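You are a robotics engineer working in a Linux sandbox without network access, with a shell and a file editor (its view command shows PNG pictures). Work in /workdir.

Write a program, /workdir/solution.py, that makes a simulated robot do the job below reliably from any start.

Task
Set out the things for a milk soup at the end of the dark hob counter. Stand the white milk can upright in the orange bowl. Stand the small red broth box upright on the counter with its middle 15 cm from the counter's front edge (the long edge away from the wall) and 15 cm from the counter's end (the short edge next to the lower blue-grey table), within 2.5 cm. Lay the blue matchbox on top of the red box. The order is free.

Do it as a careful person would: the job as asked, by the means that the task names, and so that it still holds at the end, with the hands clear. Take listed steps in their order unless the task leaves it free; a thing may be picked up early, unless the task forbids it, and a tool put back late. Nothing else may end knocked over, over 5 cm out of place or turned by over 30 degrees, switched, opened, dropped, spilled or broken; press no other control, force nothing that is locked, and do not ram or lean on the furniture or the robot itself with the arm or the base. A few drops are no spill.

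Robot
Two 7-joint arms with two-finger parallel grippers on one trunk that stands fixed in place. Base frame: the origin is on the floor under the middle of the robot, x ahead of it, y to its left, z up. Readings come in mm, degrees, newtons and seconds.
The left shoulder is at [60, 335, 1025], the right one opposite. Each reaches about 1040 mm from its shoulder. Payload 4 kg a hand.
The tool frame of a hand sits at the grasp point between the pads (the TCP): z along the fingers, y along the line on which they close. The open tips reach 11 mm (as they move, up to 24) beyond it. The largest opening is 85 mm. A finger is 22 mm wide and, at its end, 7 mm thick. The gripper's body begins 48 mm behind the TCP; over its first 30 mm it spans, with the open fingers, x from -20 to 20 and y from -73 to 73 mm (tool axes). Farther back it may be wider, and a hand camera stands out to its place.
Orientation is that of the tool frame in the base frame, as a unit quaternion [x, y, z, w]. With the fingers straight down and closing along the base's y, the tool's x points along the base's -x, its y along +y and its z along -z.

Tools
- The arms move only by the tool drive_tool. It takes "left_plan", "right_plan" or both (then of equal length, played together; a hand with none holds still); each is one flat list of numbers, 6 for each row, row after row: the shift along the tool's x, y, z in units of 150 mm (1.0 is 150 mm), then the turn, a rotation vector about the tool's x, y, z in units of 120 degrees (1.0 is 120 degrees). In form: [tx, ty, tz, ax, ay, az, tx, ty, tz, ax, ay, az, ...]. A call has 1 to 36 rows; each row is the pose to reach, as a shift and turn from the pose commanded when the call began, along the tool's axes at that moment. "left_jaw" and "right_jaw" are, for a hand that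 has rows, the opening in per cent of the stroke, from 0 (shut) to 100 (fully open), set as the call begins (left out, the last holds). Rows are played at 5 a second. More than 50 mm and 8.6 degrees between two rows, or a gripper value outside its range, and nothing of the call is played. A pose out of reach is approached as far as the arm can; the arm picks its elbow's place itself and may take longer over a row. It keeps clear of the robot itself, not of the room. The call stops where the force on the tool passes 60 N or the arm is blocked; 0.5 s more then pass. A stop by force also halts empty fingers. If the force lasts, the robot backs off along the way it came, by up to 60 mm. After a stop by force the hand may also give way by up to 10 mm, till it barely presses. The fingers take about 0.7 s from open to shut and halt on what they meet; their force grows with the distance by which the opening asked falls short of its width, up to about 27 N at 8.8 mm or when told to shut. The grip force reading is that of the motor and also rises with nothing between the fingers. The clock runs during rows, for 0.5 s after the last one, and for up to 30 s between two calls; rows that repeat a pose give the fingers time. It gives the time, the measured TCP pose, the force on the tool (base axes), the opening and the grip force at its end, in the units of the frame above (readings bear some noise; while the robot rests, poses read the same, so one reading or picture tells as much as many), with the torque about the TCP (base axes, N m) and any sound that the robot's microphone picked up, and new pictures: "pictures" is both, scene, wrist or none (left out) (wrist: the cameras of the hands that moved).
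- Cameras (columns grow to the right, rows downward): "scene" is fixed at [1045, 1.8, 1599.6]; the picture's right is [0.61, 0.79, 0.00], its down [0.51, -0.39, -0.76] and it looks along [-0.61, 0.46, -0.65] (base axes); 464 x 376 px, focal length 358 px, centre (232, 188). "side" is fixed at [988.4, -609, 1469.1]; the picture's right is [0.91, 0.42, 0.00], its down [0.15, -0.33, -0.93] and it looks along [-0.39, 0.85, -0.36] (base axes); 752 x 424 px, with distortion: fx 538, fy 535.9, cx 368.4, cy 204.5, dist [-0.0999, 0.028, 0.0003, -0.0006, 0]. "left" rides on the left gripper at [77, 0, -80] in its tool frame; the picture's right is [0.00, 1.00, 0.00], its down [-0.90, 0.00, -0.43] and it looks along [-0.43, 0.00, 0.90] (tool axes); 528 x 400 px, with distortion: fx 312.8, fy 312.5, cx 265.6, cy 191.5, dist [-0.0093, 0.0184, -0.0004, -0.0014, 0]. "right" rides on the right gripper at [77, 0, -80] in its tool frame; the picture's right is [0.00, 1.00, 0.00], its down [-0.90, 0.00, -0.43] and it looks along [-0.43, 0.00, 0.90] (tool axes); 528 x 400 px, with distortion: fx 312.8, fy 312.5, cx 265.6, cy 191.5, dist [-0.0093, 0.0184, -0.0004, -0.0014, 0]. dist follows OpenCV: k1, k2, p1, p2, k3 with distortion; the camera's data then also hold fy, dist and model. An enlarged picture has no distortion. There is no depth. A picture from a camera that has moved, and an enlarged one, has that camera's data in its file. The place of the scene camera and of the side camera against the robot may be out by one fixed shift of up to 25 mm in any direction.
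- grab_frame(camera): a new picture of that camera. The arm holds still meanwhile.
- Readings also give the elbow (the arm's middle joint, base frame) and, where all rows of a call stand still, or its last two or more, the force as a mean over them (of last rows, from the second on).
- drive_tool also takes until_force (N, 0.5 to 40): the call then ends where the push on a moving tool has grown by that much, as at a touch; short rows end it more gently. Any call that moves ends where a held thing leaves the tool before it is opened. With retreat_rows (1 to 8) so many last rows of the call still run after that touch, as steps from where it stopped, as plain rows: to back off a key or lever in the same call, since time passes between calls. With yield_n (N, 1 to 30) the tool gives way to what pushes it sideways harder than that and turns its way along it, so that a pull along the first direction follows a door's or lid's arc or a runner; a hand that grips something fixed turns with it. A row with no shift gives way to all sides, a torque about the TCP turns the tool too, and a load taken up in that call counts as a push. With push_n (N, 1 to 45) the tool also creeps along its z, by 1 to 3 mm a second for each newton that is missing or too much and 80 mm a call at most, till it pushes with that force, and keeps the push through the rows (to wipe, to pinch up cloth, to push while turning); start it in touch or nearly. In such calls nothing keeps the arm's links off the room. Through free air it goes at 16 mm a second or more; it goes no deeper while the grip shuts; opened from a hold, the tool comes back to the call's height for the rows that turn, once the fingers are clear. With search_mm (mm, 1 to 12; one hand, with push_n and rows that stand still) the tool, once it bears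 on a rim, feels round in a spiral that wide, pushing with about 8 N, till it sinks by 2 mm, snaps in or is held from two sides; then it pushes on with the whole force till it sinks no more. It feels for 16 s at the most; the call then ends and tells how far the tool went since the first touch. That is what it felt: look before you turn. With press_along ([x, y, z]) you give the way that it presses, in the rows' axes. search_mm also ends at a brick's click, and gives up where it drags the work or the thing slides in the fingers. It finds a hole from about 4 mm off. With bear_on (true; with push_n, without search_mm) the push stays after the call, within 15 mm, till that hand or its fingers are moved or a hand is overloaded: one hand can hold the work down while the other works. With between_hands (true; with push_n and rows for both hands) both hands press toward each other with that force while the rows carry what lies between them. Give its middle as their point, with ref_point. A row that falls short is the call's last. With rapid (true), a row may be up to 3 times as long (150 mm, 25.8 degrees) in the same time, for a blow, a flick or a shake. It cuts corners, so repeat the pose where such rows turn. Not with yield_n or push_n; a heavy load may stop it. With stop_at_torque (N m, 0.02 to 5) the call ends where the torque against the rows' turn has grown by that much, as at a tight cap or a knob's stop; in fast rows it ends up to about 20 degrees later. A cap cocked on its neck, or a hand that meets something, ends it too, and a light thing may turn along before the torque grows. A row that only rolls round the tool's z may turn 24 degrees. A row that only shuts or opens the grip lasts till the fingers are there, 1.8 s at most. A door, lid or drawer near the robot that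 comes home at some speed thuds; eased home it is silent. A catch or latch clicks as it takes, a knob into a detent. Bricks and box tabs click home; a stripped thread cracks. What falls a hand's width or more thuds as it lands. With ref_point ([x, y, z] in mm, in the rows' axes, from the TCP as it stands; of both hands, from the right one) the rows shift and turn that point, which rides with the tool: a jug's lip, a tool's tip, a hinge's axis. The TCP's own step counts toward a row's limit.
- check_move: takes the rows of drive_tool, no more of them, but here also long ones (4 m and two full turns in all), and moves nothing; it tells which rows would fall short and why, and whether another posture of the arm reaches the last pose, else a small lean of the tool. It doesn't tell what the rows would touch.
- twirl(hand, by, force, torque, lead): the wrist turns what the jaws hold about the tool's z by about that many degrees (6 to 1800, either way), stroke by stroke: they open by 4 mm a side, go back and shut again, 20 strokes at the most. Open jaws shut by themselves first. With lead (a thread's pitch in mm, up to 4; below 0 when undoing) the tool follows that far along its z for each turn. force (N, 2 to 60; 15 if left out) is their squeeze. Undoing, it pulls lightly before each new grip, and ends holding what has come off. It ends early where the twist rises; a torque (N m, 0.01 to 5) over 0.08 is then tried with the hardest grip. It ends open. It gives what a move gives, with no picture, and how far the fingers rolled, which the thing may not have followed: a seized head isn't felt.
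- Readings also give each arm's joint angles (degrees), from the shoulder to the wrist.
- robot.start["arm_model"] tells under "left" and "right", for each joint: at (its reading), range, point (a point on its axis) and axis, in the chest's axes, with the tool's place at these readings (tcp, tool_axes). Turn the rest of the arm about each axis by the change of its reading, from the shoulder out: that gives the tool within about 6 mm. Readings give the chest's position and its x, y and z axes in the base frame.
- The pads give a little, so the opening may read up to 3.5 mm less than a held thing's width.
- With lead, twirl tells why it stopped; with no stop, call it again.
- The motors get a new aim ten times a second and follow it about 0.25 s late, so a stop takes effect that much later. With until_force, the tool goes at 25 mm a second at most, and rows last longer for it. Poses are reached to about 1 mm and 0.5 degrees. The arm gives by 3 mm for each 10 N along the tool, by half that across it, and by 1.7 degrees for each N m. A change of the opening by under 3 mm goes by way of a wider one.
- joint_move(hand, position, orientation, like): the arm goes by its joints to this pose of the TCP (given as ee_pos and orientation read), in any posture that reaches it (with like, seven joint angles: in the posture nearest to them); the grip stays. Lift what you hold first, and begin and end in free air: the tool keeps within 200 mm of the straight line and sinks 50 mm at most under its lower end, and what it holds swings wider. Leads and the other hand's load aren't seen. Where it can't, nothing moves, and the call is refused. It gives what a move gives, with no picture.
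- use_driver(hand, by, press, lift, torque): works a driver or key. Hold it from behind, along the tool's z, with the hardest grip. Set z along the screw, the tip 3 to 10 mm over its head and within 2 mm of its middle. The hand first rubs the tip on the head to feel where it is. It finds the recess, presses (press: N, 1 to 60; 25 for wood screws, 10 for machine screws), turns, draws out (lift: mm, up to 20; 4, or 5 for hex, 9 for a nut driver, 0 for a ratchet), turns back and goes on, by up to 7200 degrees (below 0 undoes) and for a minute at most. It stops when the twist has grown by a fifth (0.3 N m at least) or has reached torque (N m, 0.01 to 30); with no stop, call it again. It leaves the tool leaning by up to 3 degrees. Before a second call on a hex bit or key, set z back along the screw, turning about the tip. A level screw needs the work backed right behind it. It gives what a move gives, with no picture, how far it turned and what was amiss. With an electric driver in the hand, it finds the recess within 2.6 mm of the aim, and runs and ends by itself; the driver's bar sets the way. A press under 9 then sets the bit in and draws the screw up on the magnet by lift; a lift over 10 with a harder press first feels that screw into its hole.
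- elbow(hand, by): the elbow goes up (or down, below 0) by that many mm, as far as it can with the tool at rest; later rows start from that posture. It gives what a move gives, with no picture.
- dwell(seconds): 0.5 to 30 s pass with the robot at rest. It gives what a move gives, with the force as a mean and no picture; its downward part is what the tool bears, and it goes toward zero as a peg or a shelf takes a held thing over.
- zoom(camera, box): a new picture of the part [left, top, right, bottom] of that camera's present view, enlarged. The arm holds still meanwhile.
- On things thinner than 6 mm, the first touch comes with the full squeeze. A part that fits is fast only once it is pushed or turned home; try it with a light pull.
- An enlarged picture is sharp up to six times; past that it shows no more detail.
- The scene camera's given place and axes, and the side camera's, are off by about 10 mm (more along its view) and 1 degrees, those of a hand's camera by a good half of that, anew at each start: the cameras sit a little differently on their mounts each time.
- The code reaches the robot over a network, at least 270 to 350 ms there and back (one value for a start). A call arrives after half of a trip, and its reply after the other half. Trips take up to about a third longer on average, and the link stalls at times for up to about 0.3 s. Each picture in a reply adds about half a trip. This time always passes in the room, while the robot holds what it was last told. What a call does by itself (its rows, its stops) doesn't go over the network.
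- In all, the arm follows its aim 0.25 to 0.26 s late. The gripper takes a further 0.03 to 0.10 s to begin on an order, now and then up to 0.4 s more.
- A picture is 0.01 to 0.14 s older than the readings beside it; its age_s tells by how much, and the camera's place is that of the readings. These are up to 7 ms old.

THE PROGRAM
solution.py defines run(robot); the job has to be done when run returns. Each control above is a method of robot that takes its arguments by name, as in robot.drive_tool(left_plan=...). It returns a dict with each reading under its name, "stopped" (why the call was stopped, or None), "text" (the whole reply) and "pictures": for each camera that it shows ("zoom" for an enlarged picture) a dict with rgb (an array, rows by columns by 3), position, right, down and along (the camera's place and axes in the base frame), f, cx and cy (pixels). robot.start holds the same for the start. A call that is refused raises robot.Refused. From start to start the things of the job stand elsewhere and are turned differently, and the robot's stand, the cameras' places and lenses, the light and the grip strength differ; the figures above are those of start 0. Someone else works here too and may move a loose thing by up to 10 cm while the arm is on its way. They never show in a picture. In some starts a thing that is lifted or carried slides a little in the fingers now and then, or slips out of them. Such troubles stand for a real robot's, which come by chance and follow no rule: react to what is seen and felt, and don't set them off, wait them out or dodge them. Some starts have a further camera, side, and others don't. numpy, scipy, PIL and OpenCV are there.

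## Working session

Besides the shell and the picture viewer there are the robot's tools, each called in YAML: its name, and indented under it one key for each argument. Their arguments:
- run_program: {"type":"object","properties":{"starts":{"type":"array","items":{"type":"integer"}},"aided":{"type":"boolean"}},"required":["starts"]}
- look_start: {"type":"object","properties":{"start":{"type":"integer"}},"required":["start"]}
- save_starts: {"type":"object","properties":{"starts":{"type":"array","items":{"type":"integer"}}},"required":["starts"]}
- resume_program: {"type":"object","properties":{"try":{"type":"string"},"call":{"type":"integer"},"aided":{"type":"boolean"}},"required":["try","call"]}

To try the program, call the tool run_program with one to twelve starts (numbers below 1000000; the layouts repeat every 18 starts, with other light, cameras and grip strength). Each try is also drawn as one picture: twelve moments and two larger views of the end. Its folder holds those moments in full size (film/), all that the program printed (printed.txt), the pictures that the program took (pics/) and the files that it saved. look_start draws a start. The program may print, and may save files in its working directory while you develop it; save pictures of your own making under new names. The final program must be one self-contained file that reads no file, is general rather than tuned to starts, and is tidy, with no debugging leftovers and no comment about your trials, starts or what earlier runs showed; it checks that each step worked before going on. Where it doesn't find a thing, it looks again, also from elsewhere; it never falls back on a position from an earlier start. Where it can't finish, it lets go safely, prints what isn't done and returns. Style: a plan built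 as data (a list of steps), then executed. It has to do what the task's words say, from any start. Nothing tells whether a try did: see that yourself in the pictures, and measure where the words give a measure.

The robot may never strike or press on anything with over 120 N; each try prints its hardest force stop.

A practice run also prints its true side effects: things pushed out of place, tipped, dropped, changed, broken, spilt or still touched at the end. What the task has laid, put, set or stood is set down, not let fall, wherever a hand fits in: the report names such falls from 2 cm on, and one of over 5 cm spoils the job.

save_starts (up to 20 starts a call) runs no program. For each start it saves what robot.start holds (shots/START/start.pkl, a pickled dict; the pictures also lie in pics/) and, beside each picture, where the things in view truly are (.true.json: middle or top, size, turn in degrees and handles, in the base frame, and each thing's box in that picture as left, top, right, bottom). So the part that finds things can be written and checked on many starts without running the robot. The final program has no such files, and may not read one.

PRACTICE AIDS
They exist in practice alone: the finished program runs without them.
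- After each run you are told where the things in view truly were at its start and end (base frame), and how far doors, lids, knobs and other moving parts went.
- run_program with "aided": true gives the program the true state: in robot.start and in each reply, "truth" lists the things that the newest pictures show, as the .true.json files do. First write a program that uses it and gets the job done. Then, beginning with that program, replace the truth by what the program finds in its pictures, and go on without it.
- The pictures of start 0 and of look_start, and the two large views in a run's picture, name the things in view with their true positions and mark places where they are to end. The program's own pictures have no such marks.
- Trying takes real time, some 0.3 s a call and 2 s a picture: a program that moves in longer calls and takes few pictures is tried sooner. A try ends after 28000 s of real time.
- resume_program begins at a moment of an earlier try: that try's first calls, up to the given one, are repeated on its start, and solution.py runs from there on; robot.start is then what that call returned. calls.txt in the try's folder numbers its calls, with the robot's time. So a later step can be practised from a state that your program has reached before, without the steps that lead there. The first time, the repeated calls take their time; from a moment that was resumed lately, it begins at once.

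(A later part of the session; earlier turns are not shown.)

```bash
cd /workdir; head -40 runs/021_start420445/out.txt | cut -c1-160; head -40 runs/021_start779953/out.txt | cut -c1-160
```

```text
   corner [308.5 -25.5 900. ] support 0.90 0.00
#5 t14 find_things ([('bowl', 'err [ 4.3 17.6  0. ] up1.0/0'), ('broth', 'err [3.8 3.4 0. ] up1.0/0'), ('match', 'err [-5.1 31.9  0. ] up1.0/0'), ('agar', '[888
#7 t29 locate ('can', 'left', 'err [-24.5 565.    0. ] up1.0/0') cpu2.5
#9 t36 locate ('bowl', 'left', 'err [2.8 3.3 0. ] up1.0/0') cpu1.0
#11 t40 locate ('broth', 'left', 'err [3.  1.9 0. ] up1.0/0') cpu1.6
#13 t45 locate ('match', 'left', 'err [2.7 3.7 0. ] up1.0/0') cpu1.3
#38 t122 calibrate (['left', 'right'], 16, '900.1') cpu29.4
   corner [492.8 -63.  900.1] support 0.29 0.01
   corner [ 332.5 -202.5  900.1] support 0.82 0.08
   corner [ 332.5 -169.5  900.1] support 0.81 0.06
   corner [ 332.5 -205.5  900.1] support 0.86 0.01
   corner [ 332.5 -169.5  900.1] support 0.84 0.06
   corner [ 332.5 -169.5  900.1] support 0.84 0.10
!!#56 Setback in find_corner: the counter's corner was not found
#57 t188 recover  cpu0.0
   corner [ 332.5 -169.5  900.1] support 0.85 0.07
   corner [ 332.5 -214.5  900.1] support 0.85 0.00
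   corner [ 332.5 -169.5  900.1] support 0.85 0.07
   corner [ 332.5 -130.5  900.1] support 0.88 0.06
   corner [ 332.5 -169.5  900.1] support 0.86 0.07
   corner [ 332.5 -196.5  900.1] support 0.87 0.03
!!#76 Setback in find_corner: the counter's corner was not found
#77 t251 recover  cpu0.0
   corner [ 332.5 -169.5  900.1] support 0.86 0.07
   corner [ 332.5 -214.5  900.1] support 0.86 0.00
   corner [ 332.5 -169.5  900.1] support 0.86 0.07
   corner [ 332.5 -130.5  900.1] support 0.89 0.06
   corner [ 332.5 -169.5  900.1] support 0.86 0.07
   corner [ 332.5 -193.5  900.1] support 0.87 0.03
!!#96 Setback in find_corner: the counter's corner was not found
#97 t315 recover  cpu0.0
   corner [ 332.5 -169.5  900.1] support 0.86 0.07
   corner [ 332.5 -214.5  900.1] support 0.86 0.00
   corner [ 332.5 -169.5  900.1] support 0.86 0.07
   corner [ 332.5 -130.5  900.1] support 0.88 0.06
   corner [ 332.5 -169.5  900.1] support 0.87 0.07
   corner [ 332.5 -196.5  900.1] support 0.88 0.03
!!#116 Setback in find_corner: the counter's corner was not found
#117 t382 recover  cpu0.0
   corner [ 332.5 -169.5  900.1] support 0.87 0.07
   corner [ 309.2 -145.9  900. ] support 0.82 0.01
#7 t20 find_things ([('bowl', 'err [-27.8 -46.4   0. ] up1.0/0'), ('broth', 'err [-31.2 -52.3   0. ] up1.0/0'), ('match', 'err [-31.5 -55.3   0. ] up1.0/0'), ('
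#17 t64 locate ('can', 'left', 'err [-110.7  448.     0. ] up1.0/0') cpu4.9
#21 t76 locate ('bowl', 'left', 'err [-3.8  2.1  0. ] up1.0/0') cpu2.5
#23 t82 locate ('broth', 'left', 'err [-2.2  0.9  0. ] up1.0/0') cpu1.1
#25 t87 locate ('match', 'left', 'err [-3.2 -0.3  0. ] up1.0/0') cpu1.1
#50 t168 calibrate (['left', 'right'], 16, '901.7') cpu32.7
   corner [ 332.5 -250.5  901.7] support 0.89 0.70
   corner [ 332.5 -313.5  901.7] support 0.76 0.42
   corner [ 332.5 -250.5  901.7] support 0.89 0.51
   corner [ 332.5 -250.5  901.7] support 0.89 0.33
   corner [ 332.5 -250.5  901.7] support 0.89 0.54
#63 t217 find_corner (6, 'corner err [ 2.5 -0.5  1.7] 0.0') cpu13.1
#67 t238 feel_counter ('900.0', {'left': array([ 0.3, -4.3, -2.1, -0.4,  0.2,  0.6]), 'right': array([-0.7,  1.7,  3.7,  0.2,  0.6,  0.1])}, [('bowl', 'err [-0.
#69 t246 locate ('bowl', 'left', 'err [-0.9 -1.   0. ] up1.0/0') cpu1.1
#87 t306 locate ('can', 'right', 'err [-2. -1.  0.] up1.0/0') cpu10.1
#87 t306 best_move can right w74 tilt 30>30 off [-1.5  0.  18.6] strain 0.0 0.0 crowd 0.0 0.0 cpu0.1
#92 t319 sag 0 cpu0.0
#95 t324 sag -1 cpu0.0
#100 t338 lower 0.4 cpu0.0
#104 t346 locate ('bowl', 'right', 'err [-1.7 -1.   0. ] up1.0/0') cpu1.1
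#106 t350 locate ('can', 'right', 'err [-0.9 -1.   0. ] up1.0/0') cpu1.9
#108 t356 locate ('broth', 'right', 'err [-1.3 -0.8  0. ] up1.0/0') cpu1.0
#108 t356 best_move broth right w30 tilt 20>20 off [1.5 0.  4.2] strain 0.1 0.1 crowd 0.0 0.0 cpu0.5
#112 t368 sag -3 cpu0.0
#115 t373 sag -7 cpu0.0
#118 t384 lower 1.2 cpu0.0
#123 t400 locate ('broth', 'left', 'err [-0.8 -1.8  0. ] up1.0/0') cpu1.2
#125 t405 locate ('broth', 'left', 'err [-0.8 -1.5  0. ] up1.0/0') cpu1.1
#127 t411 locate ('match', 'left', 'err [-0.4 -1.8  0. ] up1.0/0') cpu0.9
#127 t411 best_move match right w36 tilt -0>-0 off [ 0. -0. 24.] strain 0.0 0.0 crowd 0.0 1.8 cpu0.5
#133 t431 sag 0 cpu0.0
#136 t436 sag 0 cpu0.0
#141 t448 lower -0.7 cpu0.0
#146 t464 locate ('broth', 'left', 'err [-1.5 -1.5  0. ] up1.0/0') cpu0.8
#148 t468 locate ('match', 'left', 'err [-0.2 -1.2  0. ] up1.0/0') cpu0.7
#150 t472 locate ('bowl', 'left', 'err [-0.7 -0.5  0. ] up1.0/0') cpu1.2
#152 t476 locate ('can', 'left', 'err [-0.7 -1.7  0. ] up1.0/0') cpu1.9
#154 t482 locate ('broth', 'left', 'err [-1.  -1.5  0. ] up1.0/0') cpu0.8
#156 t485 locate ('broth', 'left', 'err [-1.2 -1.5  0. ] up1.0/0') cpu0.8
```

```bash
cd /workdir; python dev/show.py 021_start420445:4-7 021_start779953:6-17; cp pics/t1.png pics/t2.png;  python dev/show.py 021_start694124:59,61,77,80,82,84,86,88,89,91,137,140; sed -n '55,110p' runs/020_start694124/calls.txt | tr '\n' ';'
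```

```text
55 192.7 s grab_frame;56 194.6 s grab_frame;57 200.8 s drive_tool;58 205.9 s drive_tool;59 206.2 s grab_frame;60 212.1 s drive_tool;61 212.5 s grab_frame;62 215.0 s drive_tool;63 217.5 s drive_tool;64 217.8 s grab_frame;65 223.1 s drive_tool;66 225.5 s drive_tool;67 230.6 s drive_tool;68 235.8 s drive_tool;69 236.2 s grab_frame;70 240.8 s drive_tool;71 241.2 s grab_frame;72 246.0 s drive_tool;73 246.3 s grab_frame;74 251.6 s drive_tool;75 252.0 s grab_frame;76 255.1 s grab_frame;77 259.1 s drive_tool;78 259.4 s grab_frame;79 265.0 s drive_tool;80 265.4 s grab_frame;81 268.1 s drive_tool;82 270.6 s drive_tool;83 271.0 s grab_frame;84 273.3 s drive_tool;85 276.4 s drive_tool;86 278.6 s drive_tool;87 281.5 s drive_tool;88 287.1 s drive_tool;89 292.4 s drive_tool;90 292.8 s grab_frame;91 296.6 s drive_tool;92 296.9 s grab_frame;93 299.4 s grab_frame;94 303.1 s drive_tool;95 303.5 s grab_frame;96 309.0 s drive_tool;97 309.4 s grab_frame;98 311.9 s drive_tool;99 314.3 s drive_tool;100 317.3 s drive_tool;101 317.7 s grab_frame;102 318.3 s grab_frame;103 322.4 s drive_tool;104 323.9 s drive_tool;105 326.2 s drive_tool;106 329.0 s drive_tool;107 332.6 s drive_tool;108 332.9 s grab_frame;109 336.9 s drive_tool;110 337.2 s grab_frame;
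```

View /workdir/pics/t2.png

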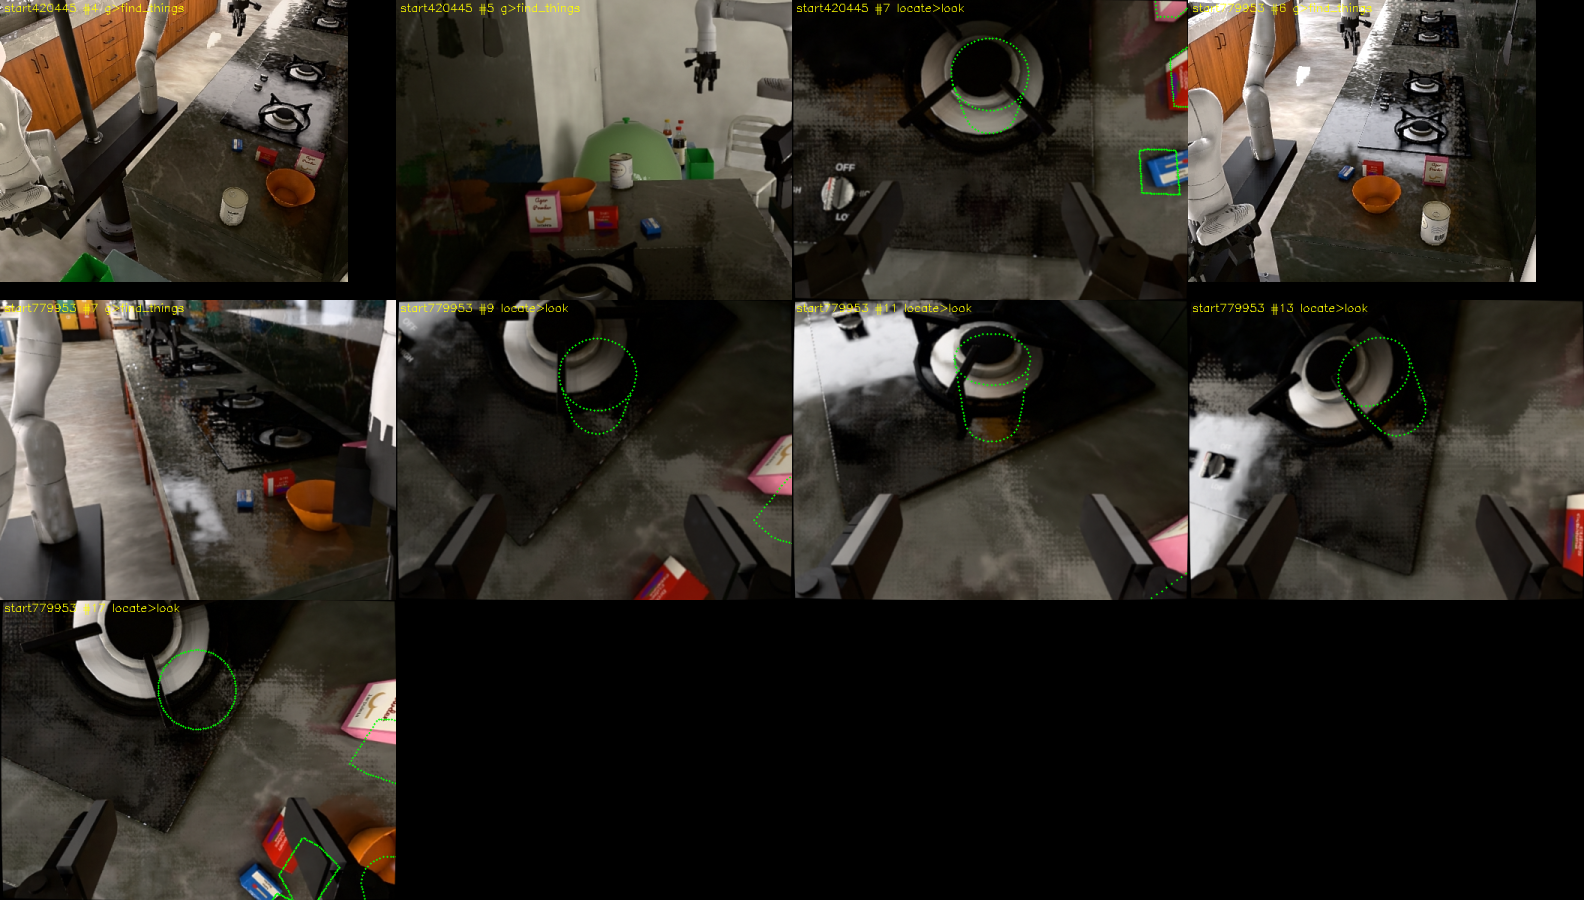

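View /workdir/pics/t1.png

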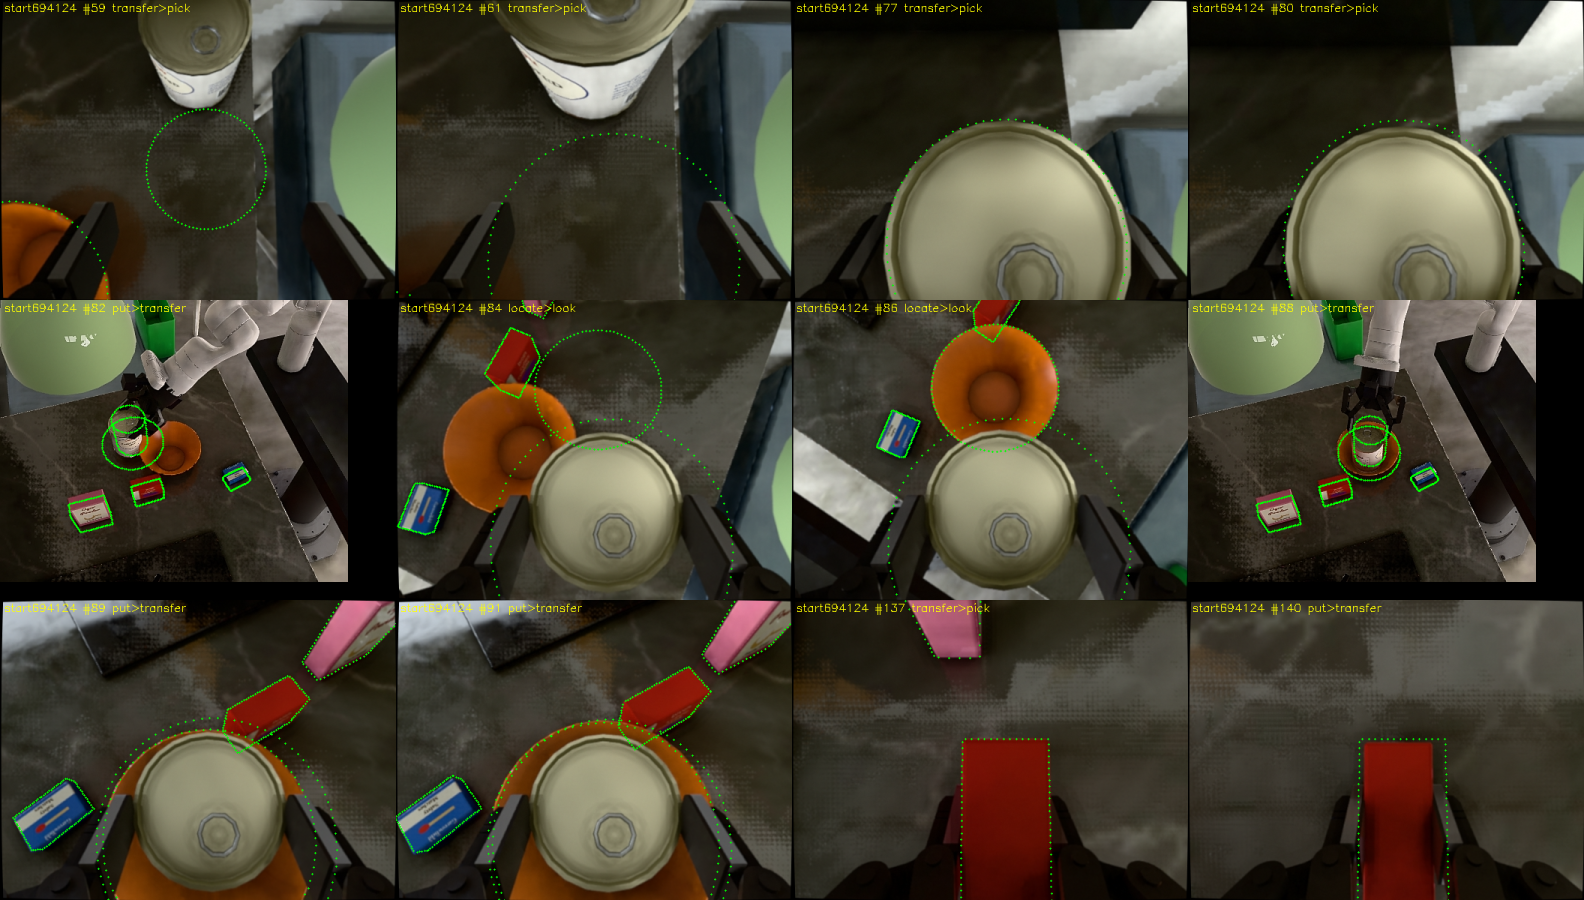

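```bash
cd /workdir; wc -l dev/parts/*; cat dev/parts/1_head.py dev/parts/2_vision.py
```

```text
  246 dev/parts/1_head.py
  263 dev/parts/2_vision.py
   69 dev/parts/3_corner.py
  133 dev/parts/4_arms.py
  305 dev/parts/5_plan.py
  373 dev/parts/6_job.py
 1389 total
"""Sets out the things for a milk soup: can in the bowl, broth box on its spot, matchbox on top.

Lengths are in mm and angles in degrees. A pose is a 4 x 4 matrix in the base frame.
The counter's own frame sits in its front corner, with x toward the wall and y along the
front edge, away from the end.
"""
import itertools
from collections import namedtuple
from functools import lru_cache

import cv2
import numpy as np
from scipy import ndimage
from scipy.optimize import least_squares
from scipy.spatial.transform import Rotation

# ---------------------------------------------------------------- the job and the things

SPOT = (150.0, 150.0)  # the broth box's middle, from the front edge and from the end

# The plan: each step is a method of Job with its arguments.
PREPARATION = [("clear_hands",), ("find_things",), ("calibrate",), ("find_corner",), ("feel_counter",)]
TASK = [("put", "can", "bowl"), ("put", "broth", "spot"), ("put", "match", "broth")]
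FINISH = [("clear_hands",)]
CARRIERS = {name: where for _, name, where in TASK if where != "spot"}
TRIES, MOVES, ROUNDS = 8, 6, 3  # tries per step, moves per try, rounds through the task
TOLERANCE = {"bowl": 7.0, "spot": 12.0, "broth": 9.0}

# Ways to look with a hand camera: distance, slant from the vertical and roll.
CLOSE_LOOKS = [(280, 22, 0), (280, 42, 0), (280, 32, 35), (280, 5, -35)]
CALIBRATION_LOOKS = [
    ("bowl", 380, 0, -65), ("agar", 340, 25, 0), ("broth", 270, 0, -70),
    ("match", 360, 35, 0), ("match", 260, 0, 70), ("bowl", 300, 5, 65),
]

# size: length, width and height. foot: a round thing's radius at its foot.
# colour: hue, its spread and the least saturation. tips: the axes it can tip over about.
Kind = namedtuple("Kind", "label size foot colour tips")
KINDS = {
    "bowl": Kind("orange bowl", (150, 150, 62), 40, (23, 9, 0.62), ""),
    "broth": Kind("red broth box", (70, 30, 50), 0, (2, 9, 0.58), "xy"),
    "match": Kind("blue matchbox", (55, 36, 16), 0, (212, 14, 0.38), "x"),
    "agar": Kind("pink box", (75, 30, 100), 0, (340, 13, 0.28), ""),
    "can": Kind("white milk can", (74, 74, 100), 37, None, "y"),
}
BOWL_FLOOR = 4.0
USUAL_WORKTOP = 900.0  # only the first guess of a height that is then measured
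COUNTER_DEPTH = 670.0
FREE_LENGTH = 460.0  # bare counter between the end and the hob
HOB_HEIGHT = 50.0
TABLE_CLUTTER = 115.0  # how far the things on the lower table may rise above the counter
SAFE_HEIGHT = 135.0  # an empty hand travels this high, over all things wherever they stand
CARRY_HEIGHT, CARRY_MARGIN = 22.0, 12.0  # a load travels this far over the counter and from things
SAG_ALLOWANCE = 15.0  # and higher by this over things, in case it slides down in the fingers

HANDS = ("left", "right")
SIDE = {"left": 1, "right": -1}
UPPER_ARM, FOREARM, WRIST_TO_TCP = 420.8, 314.4, 309.5
PARKED_JOINTS = [-35, 15, 0, 70, 0, 95, 0]
STROKE = 85.0
SHUT_TIPS = 24.0  # how far the shut fingertips reach beyond the tool point
OUT_OF_REACH = 25.0
UP = np.array([0.0, 0.0, 1.0])
HAND_CORNERS = np.array([[-46, 0, -82], [-66, 0, -92], [108, 0, -70]])  # nearest the counter when the hand leans
FINGERS_DOWN = np.diag([1.0, -1.0, -1.0, 1.0])


class Setback(Exception):
    """An action did not work out; the step that asked for it may look again and retry."""


# ---------------------------------------------------------------- geometry

def shift(offset):
    offset = np.asarray(offset, float)
    pose = np.tile(np.eye(4), offset.shape[:-1] + (1, 1))
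    pose[..., :3, 3] = offset
    return pose


def turn(axis, degrees):
    axis = np.eye(3)["xyz".index(axis)] if isinstance(axis, str) else axis
    return swing(np.asarray(degrees, float)[..., None] * axis)


def swing(vector):
    """The pose that only turns, by a rotation vector in degrees."""
    pose = shift(np.zeros(np.shape(vector)))
    pose[..., :3, :3] = Rotation.from_rotvec(vector, degrees=True).as_matrix()
    return pose


def place(pose):
    return pose[..., :3, 3]


def attitude(pose):
    return shift(-place(pose)) @ pose


def carried(pose, points):
    """Points given in the frame of a pose (or of many), in the base frame."""
    return points @ np.swapaxes(pose[..., :3, :3], -1, -2) + place(pose)[..., None, :]


def seen_from(pose, points):
    return (points - place(pose)) @ pose[:3, :3]


def length(vector):
    return np.linalg.norm(vector, axis=-1)


def unit(vector):
    return vector / np.maximum(length(vector), 1e-9)[..., None]


def bearing(vector):
    return np.degrees(np.arctan2(vector[..., 1], vector[..., 0]))


def wrap(degrees):
    return (degrees + 180) % 360 - 180


def apart(a, b):
    """The distance and the angle between two poses."""
    cosine = (np.einsum("...ij,...ij", a[..., :3, :3], b[..., :3, :3]) - 1) / 2
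    return length(place(a) - place(b)), np.degrees(np.arccos(np.clip(cosine, -1, 1)))


def ramp(value, low, high):
    return np.clip((value - low) / (high - low), 0, 1)


def half_size(name):
    return np.array(KINDS[name].size) / 2


def half_height(name, pose):
    """How far a thing reaches below its middle when it is turned like this."""
    half, up = half_size(name), np.abs(pose[2, :3])
    if KINDS[name].foot:
        return half[2] * up[2] + half[0] * length(up[:2])
    return half @ up


def underside(name, pose):
    return pose[2, 3] - half_height(name, pose)


def resting(name, pose, level):
    """The same pose, raised or lowered so that the thing rests at this level."""
    return shift(UP * (level - underside(name, pose))) @ pose


def rest_attitudes(name):
    return [np.eye(4)] + [turn(axis, 90) for axis in KINDS[name].tips]


@lru_cache
def rings(name):
    """The corners of a thing's bottom and top, anticlockwise."""
    half, foot = half_size(name), KINDS[name].foot
    if not foot:
        corners = np.array([[1, 1, 0], [-1, 1, 0], [-1, -1, 0], [1, -1, 0]]) * half
        return corners - UP * half, corners + UP * half
    circle = turn("z", np.arange(0, 360, 10))[:, :3, 0]
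    return circle * foot - UP * half, circle * half + UP * half


def block(low, high, spacing):
    """Points on the faces of a box."""
    axes = [np.linspace(a, b, int(np.ceil(abs(b - a) / spacing)) + 1) for a, b in zip(low, high)]
    points = np.array(list(itertools.product(*axes)))
    return points[(np.isclose(points, low) | np.isclose(points, high)).any(1)]


@lru_cache
def skin(name):
    """Points on a thing's surface."""
    half = half_size(name)
    if not KINDS[name].foot:
        return block(-half, half, 8)
    low, high = rings(name)
    layers = list(np.linspace(low, high, 12))
    if name == "can":
        layers += [ring * (part, part, 1) for ring in (low, high) for part in (0.2, 0.45, 0.72)]
    return np.vstack(layers)


def distance_to(name, pose, points):
    """Signed distance from points to a thing; of the bowl only the upper part counts as hollow."""
    half, foot = half_size(name), KINDS[name].foot
    local = seen_from(pose, points)
    if foot:
        radius, height = length(local[..., :2]), local[..., 2]
        excess = np.stack([radius - half[0], np.abs(height) - half[2]], -1)
    else:
        excess = np.abs(local) - half
    distance = length(np.maximum(excess, 0)) + np.minimum(excess.max(-1), 0)
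    if name == "bowl":
        slope = (half[0] - foot) / (2 * half[2])
        flank = (radius - half[0] - 3 + slope * (half[2] - height)) / np.hypot(1, slope)
        hollow = np.minimum(-flank - 7, height - half[2] + 25)
        distance = np.maximum(distance, np.maximum(flank, hollow))
    return distance


def mismatch(name, a, b):
    """How far a thing's surface in one pose strays from its surface in another."""
    return distance_to(name, a, carried(b, skin(name))).max()


def finger_advance(gap):
    """How far the fingertips have moved forward from their fully open place."""
    return np.sqrt(57.15 ** 2 - (gap / 2 - 4.9) ** 2) - 43.0


@lru_cache
def finger_points(gap):
    y, z = gap / 2, finger_advance(gap)
    finger = np.vstack([
        block((-11, y, z - 3), (11, y + 7.5, z + 11), 7.5),
        block((-11, y, z - 27), (11, y + 13, z - 3), 8),
        block((-19, y + 1, z - 40), (19, y + 15, z - 28), 10),
        block((-15, y + 15, z - 48), (15, y + 31, z - 33), 8),
    ])
    link = block((-15, -6, 0), (15, 6, 0), 15)
    links = [link + p for p in np.linspace((0, y + 26, z - 48), (0, 55 + gap / 10, -68 - gap / 4), 5)]
    finger = np.vstack([finger] + links)
    return np.vstack([finger, finger * (1, -1, 1)])


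@lru_cache
def hand_points(gap):
    """Points on the fingers, gripper body, wrist and cameras, in the tool frame."""
    circle = turn("z", np.arange(0, 360, 30))[:, :3, 0]
    return np.vstack([
        finger_points(gap),
        block((-20, -min(gap / 2, 30), -78), (20, min(gap / 2, 30), -48), 11),
        np.vstack([circle * 46 - UP * z for z in range(82, 311, 25)]),
        block((-66, -20, -142), (-40, 20, -92), 20),
        block((58, -18, -125), (108, 18, -70), 19),
        block((40, -50, -195), (88, 50, -140), 28),
    ])


# ---------------------------------------------------------------- pictures

# match: how well the visible outline agrees with the picture. seen: the share that is visible.
Fit = namedtuple("Fit", "pose match seen score")
NOT_FOUND = Fit(None, 0.0, 0.0, -1.0)
SURE_MATCH, GOOD_MATCH, FAINT_MATCH = 0.75, 0.5, 0.35
MOUNT_DOUBT = 22.0  # how far along its view a camera may sit from its given place
FLAT = np.eye(3)[:2]
ZERO, NO_TURN = np.zeros((1, 3)), np.eye(4)[None]


def camera_pose(picture):
    pose = shift(picture["position"])
    pose[:3, :3] = np.transpose([picture[axis] for axis in ("right", "down", "along")])
    return pose


class View:
    """One picture with its camera; `mounts` holds the corrections of the cameras' poses."""

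    def __init__(self, camera, picture, mounts, robot_balls):
        self.camera, self.mounts, self.robot_balls = camera, mounts, robot_balls
        self.focal = picture["f"]
        self.lens = np.array([[self.focal, 0, picture["cx"]],
                              [0, picture.get("fy", self.focal), picture["cy"]], [0, 0, 1.0]])
        self.given = camera_pose(picture)
        distortion = np.array(picture.get("dist", np.zeros(5)), float)
        self.rgb = cv2.undistort(np.ascontiguousarray(picture["rgb"], np.uint8), self.lens, distortion)
        filled = cv2.undistort(np.ones(self.rgb.shape[:2], np.float32), self.lens, distortion)
        self.inside = ndimage.binary_erosion(filled > 0.99, iterations=3)

    @property
    def logs(self):
        return np.log(np.float32(self.rgb) / 255 + 0.04)

    @property
    def pose(self):
        return corrected(self.given, self.mounts.get(self.camera, np.zeros(6)))

    def project(self, points, pose=None):
        """Pixels and depths of points in the base frame."""
        local = seen_from(self.pose if pose is None else pose, points)
        depth = np.maximum(local[..., 2], 1.0)
        return local[..., :2] / depth[..., None] * self.lens.diagonal()[:2] + self.lens[:2, 2], depth

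    def on_level(self, pixel, level):
        pose = self.pose
        ray = pose[:3, :3] @ np.linalg.solve(self.lens, [*pixel, 1.0])
        return place(pose) + ray * (level - pose[2, 3]) / min(ray[2], -1e-3)

    @staticmethod
    def sample(image, pixels, how=cv2.INTER_LINEAR):
        pixels = np.float32(np.clip(pixels, -9, 9999))
        return cv2.remap(image, pixels[..., 0], pixels[..., 1], how, borderValue=0)

    def depth_map(self, things):
        """How near the robot or one of these things comes to the camera at each pixel."""
        balls = [self.robot_balls] + [np.c_[carried(pose, skin(name)), np.full(len(skin(name)), 5)]
                                      for name, pose in things.items()]
        balls = np.vstack(balls)
        pixels, depth = self.project(balls[:, :3])
        nearest = np.full(self.inside.shape, 1e4, np.float32)
        for i in np.argsort(-depth):
            if depth[i] > 25 and np.abs(pixels[i]).max() < 2000:
                radius = int(self.focal * balls[i, 3] / depth[i] + 2)
                cv2.circle(nearest, (int(pixels[i, 0]), int(pixels[i, 1])), radius, depth[i], -1)
        return nearest * self.inside

    @lru_cache(maxsize=12)
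    def cue(self, name, blur=0.0):
        """Per pixel: whiteness and either the thing's colour or, for the can, all colours."""
        if blur:
            return cv2.GaussianBlur(self.cue(name), (0, 0), blur)
        logs = self.logs
        if KINDS[name].colour is None:
            return np.dstack([logs.min(2), logs])
        hue, saturation, value = cv2.split(cv2.cvtColor(np.float32(self.rgb) / 255, cv2.COLOR_RGB2HSV))
        own, spread, least = KINDS[name].colour
        colour = (ramp(np.abs(wrap(hue - own)), spread + 3, spread - 3)
                  * ramp(saturation, least - 0.14, least + 0.14) * ramp(value, 0.12, 0.4))
        return np.dstack([logs.min(2), np.float32(colour)])


def corrected(camera_pose, mount):
    return camera_pose @ shift(mount[:3]) @ swing(mount[3:])


def outline(view, name, pose, count=96):
    """Points along a thing's outline, their outward normals in the picture, and which are on a lid."""
    low, high = rings(name)
    next_low, next_high = np.roll(low, -1, 0), np.roll(high, -1, 0)
    eye = seen_from(pose, place(view.pose))
    facing = np.sum(np.cross(next_low - low, high - low) * (eye - low), 1) > 0
    edges = [(a, b, False) for a, b in np.stack([low, high], 1)[facing != np.roll(facing, 1)]]
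    for ring, following, shown in ((high, next_high, eye[2] > high[0, 2]), (low, next_low, eye[2] < low[0, 2])):
        lid = shown and name == "can"
        edges += [(a, b, lid) for a, b in np.stack([ring, following], 1)[(facing != shown) | lid]]
    starts, ends, on_lid = (np.array(column) for column in zip(*edges))
    first, last = (view.project(carried(pose, points))[0] for points in (starts, ends))
    normals = unit(last - first) @ [[0, 1], [-1, 0]]
    normals *= np.sign(np.sum(normals * (first - view.project(place(pose))[0]), 1))[:, None]
    run = np.r_[0, np.cumsum(length(last - first) + 1e-6)]
    position = np.interp((np.arange(count) + 0.5) / count * run[-1], run, np.arange(len(run)))
    edge = position.astype(int)
    points = starts[edge] + (ends - starts)[edge] * (position - edge)[:, None]
    return points, normals[edge], on_lid[edge]


def best_nearby(view, name, pose, depth_map, grain, offsets, turns):
    """The best among the poses that differ from this one by an offset and a turn."""
    points, normals, on_lid = outline(view, name, pose)
    poses = (shift(place(pose) + offsets)[:, None] @ (turns @ attitude(pose))).reshape(-1, 4, 4)
    pixels, depth = view.project(carried(poses, points))
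    per_mm = view.focal / np.median(depth)
    slack = 1.7 if view.camera in view.mounts else max(1.7, half_size(name)[0] * MOUNT_DOUBT / np.median(depth))
    swell = np.linspace(-1, 1, 2 * int(slack / 1.5) + 3) * (0.5 + slack * per_mm) if grain < 3 else [0]
    pixels = np.vstack([pixels + normals * more for more in swell])
    poses, depth = np.vstack([poses] * len(swell)), np.vstack([depth] * len(swell))
    blur = 2 ** (round(2 * np.log2(np.clip(max(grain, 1) * per_mm, 1.4, 32))) / 2)
    cue = view.cue(name, 0.7 * blur)
    step = view.sample(cue, pixels - normals * 1.5 * blur) - view.sample(cue, pixels + normals * 1.5 * blur)
    paler = np.tanh(step[..., 0] / 0.6)
    if name == "can":
        contrast = np.where(on_lid, np.tanh(length(step[..., 1:]) / 0.7), paler)
    else:
        contrast = step[..., 1] if name == "bowl" else np.maximum(step[..., 1], 0.6 * paler - 0.1)
    visible = view.sample(depth_map, pixels, cv2.INTER_NEAREST) > depth + 2
    scores = np.where(visible, contrast, 0.3).mean(1)
    scores -= 1e-5 * length(place(poses) - place(pose))
    best = scores.argmax()
    match = contrast[best, visible[best]].mean() if visible[best].any() else 0.0
    return Fit(poses[best], match, visible[best].mean(), scores[best])


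def grid(directions, reach, step):
    steps = np.arange(-round(reach / step), round(reach / step) + 1) * step
    return np.array(list(itertools.product(steps, repeat=len(directions)))) @ directions


def refine(view, name, pose, depth_map, coarsest=4):
    """Slides and turns a thing on its level until its outline fits best."""
    spins = KINDS[name].foot and abs(pose[2, 2]) > 0.99
    angles = np.zeros(1) if spins else np.degrees(np.arange(-2, 3) / 2 / half_size(name).max())
    for grain in (g for g in (8, 4, 2, 1, 0.5) if g <= coarsest):
        for _ in range(4):
            fit = best_nearby(view, name, pose, depth_map, grain,
                              grid(FLAT, grain, grain / 2), turn("z", angles * grain))
            settled = np.allclose(fit.pose, pose)
            pose = fit.pose
            if settled:
                break
    return fit


def patches(view, name, level):
    """Where, on this level, the largest patches of a thing's colour lie."""
    mask = cv2.morphologyEx(np.uint8(view.cue(name)[..., 1] > 0.45), cv2.MORPH_CLOSE, np.ones((5, 5)))
    _, _, stats, centres = cv2.connectedComponentsWithStats(mask)
    found = []
    for area, centre in sorted(zip(stats[1:, cv2.CC_STAT_AREA], centres[1:].tolist()), reverse=True):
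        point = view.on_level(centre, level)
        real_area = area * (view.project(point)[1] / view.focal) ** 2
        if area > 20 and 0.08 < real_area / np.prod(np.sort(KINDS[name].size)[1:]) < 3:
            found.append(point)
    return found


def search(view, name, seeds, depth_map, attitudes, span):
    """The best fit, in any of these attitudes, near any seed: a point on the level it rests on."""
    found = []
    for rank, rest in enumerate(attitudes):
        headings = [0] if KINDS[name].foot and rank == 0 else range(0, 180, 15)
        rough = [best_nearby(view, name, resting(name, shift(seed) @ turn("z", heading) @ rest, seed[2]),
                             depth_map, 6, grid(FLAT, span, 6), NO_TURN)
                 for seed in seeds for heading in headings]
        for fit in sorted(rough, key=lambda f: -f.score)[:4]:
            found.append(refine(view, name, fit.pose, depth_map))
    return found


def stray_colour(view, name, pose):
    """How much of a thing's colour lies just outside its outline, as a share of the area inside."""
    if KINDS[name].colour is None:
        return 0.0
    pixels, depth = view.project(carried(pose, np.vstack(rings(name))))
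    outside = np.ones(view.inside.shape, np.uint8)
    cv2.fillConvexPoly(outside, cv2.convexHull(np.int32(np.clip(pixels, -3000, 3000))), 0)
    away = (cv2.distanceTransform(outside, cv2.DIST_L2, 3) - 1.5) * depth.mean() / view.focal
    stray = (away > 2) & (away < 22) & (view.cue(name)[..., 1] > 0.55)
    return min(stray.sum() / max((outside == 0).sum(), 1), 0.3)


def right_way_up(view, name, pose, known, depth_map):
    """Of a pose and its upside-down twin, the one that agrees with the thing's print, else with its past."""
    eye = unit(seen_from(pose, place(view.pose)))

    def blank(points):
        """Which of these points on the thing lack its colour; empty if they are mostly hidden."""
        pixels, depth = view.project(carried(pose, points)[None])
        shown = view.sample(depth_map, pixels, cv2.INTER_NEAREST) > depth
        return view.sample(view.cue(name), pixels)[shown & (shown.mean() > 0.6), 1] < 0.3

    evidence = pose[:3, 2] @ known[:3, 2]
    if name == "match":  # the top bears a label, the underside is plain blue
        face = blank(block((-22, -14, 8), (22, 14, 8), 2) * np.sign(eye[2]))
        if face.size and abs(eye[2]) > 0.35:
            evidence = (face.mean() - 0.15) * eye[2]
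    elif abs(pose[2, 2]) > 0.5:
        evidence = pose[2, 2]
    elif name == "broth":  # each broad face has a white strip at its left end
        strip = block((26, 15, -18), (31, 15, 18), 3) * (np.sign(eye[1]), np.sign(eye[1]), 1)
        votes = np.r_[blank(strip), ~blank(strip * (-1, 1, 1))]
        if votes.size and abs(eye[1]) > 0.2:
            evidence = votes.mean() - 0.5
    else:  # a toppled can points away from where it stood
        evidence += pose[:3, 2] @ (place(pose) - place(known)) / 100
    return pose if evidence >= 0 else pose @ turn("x", 180)


def sightings(view, things):
    """For each thing that a view shows whole: (view, name, height over the counter, pixel) of its middle."""
    found = []
    for name, pose in things.items():
        others = {other: where for other, where in things.items() if other != name}
        fit = refine(view, name, pose, view.depth_map(others), 8)
        if fit.seen > 0.85 and fit.match > GOOD_MATCH:
            rim = half_size(name)[2] if name == "bowl" else 0
            found.append((view, name, half_height(name, pose) + rim, view.project(place(fit.pose) + UP * rim)[0]))
    return found


def adjust(seen, worktop, doubt):
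    """Camera corrections, the counter's height and the landmarks' places that fit all sightings.

    `doubt` is how far off the given height may be. Gives also each sighting's miss in mm.
    """
    cameras = sorted({view.camera for view, *_ in seen})
    marks = {mark: view.on_level(pixel, worktop + height)[:2] for view, mark, height, pixel in seen}
    spread = np.tile([6, 6, 6, 0.6, 0.6, 0.6], len(cameras))

    def unpack(x):
        mounts = dict(zip(cameras, x[1:1 + len(spread)].reshape(-1, 6)))
        return mounts, x[0], dict(zip(marks, x[1 + len(spread):].reshape(-1, 2)))

    def misses(x):
        mounts, level, places = unpack(x)
        fixes = {camera: corrected(np.eye(4), mount) for camera, mount in mounts.items()}
        out = []
        for view, mark, height, pixel in seen:
            expected, depth = view.project(np.r_[places[mark], level + height], view.given @ fixes[view.camera])
            out.append((expected - pixel) * depth / view.focal)
        return np.array(out)

    def residuals(x):
        miss = misses(x) / 0.7
        miss /= (1 + length(miss)[:, None] ** 2 / 4) ** 0.25
        return np.r_[miss.ravel(), x[1:1 + len(spread)] / spread, (x[0] - worktop) / doubt]

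    start = np.r_[worktop, np.zeros(len(spread)), np.ravel(list(marks.values()))]
    solved = least_squares(residuals, start, x_scale="jac", max_nfev=40).x
    return *unpack(solved), length(misses(solved))
```

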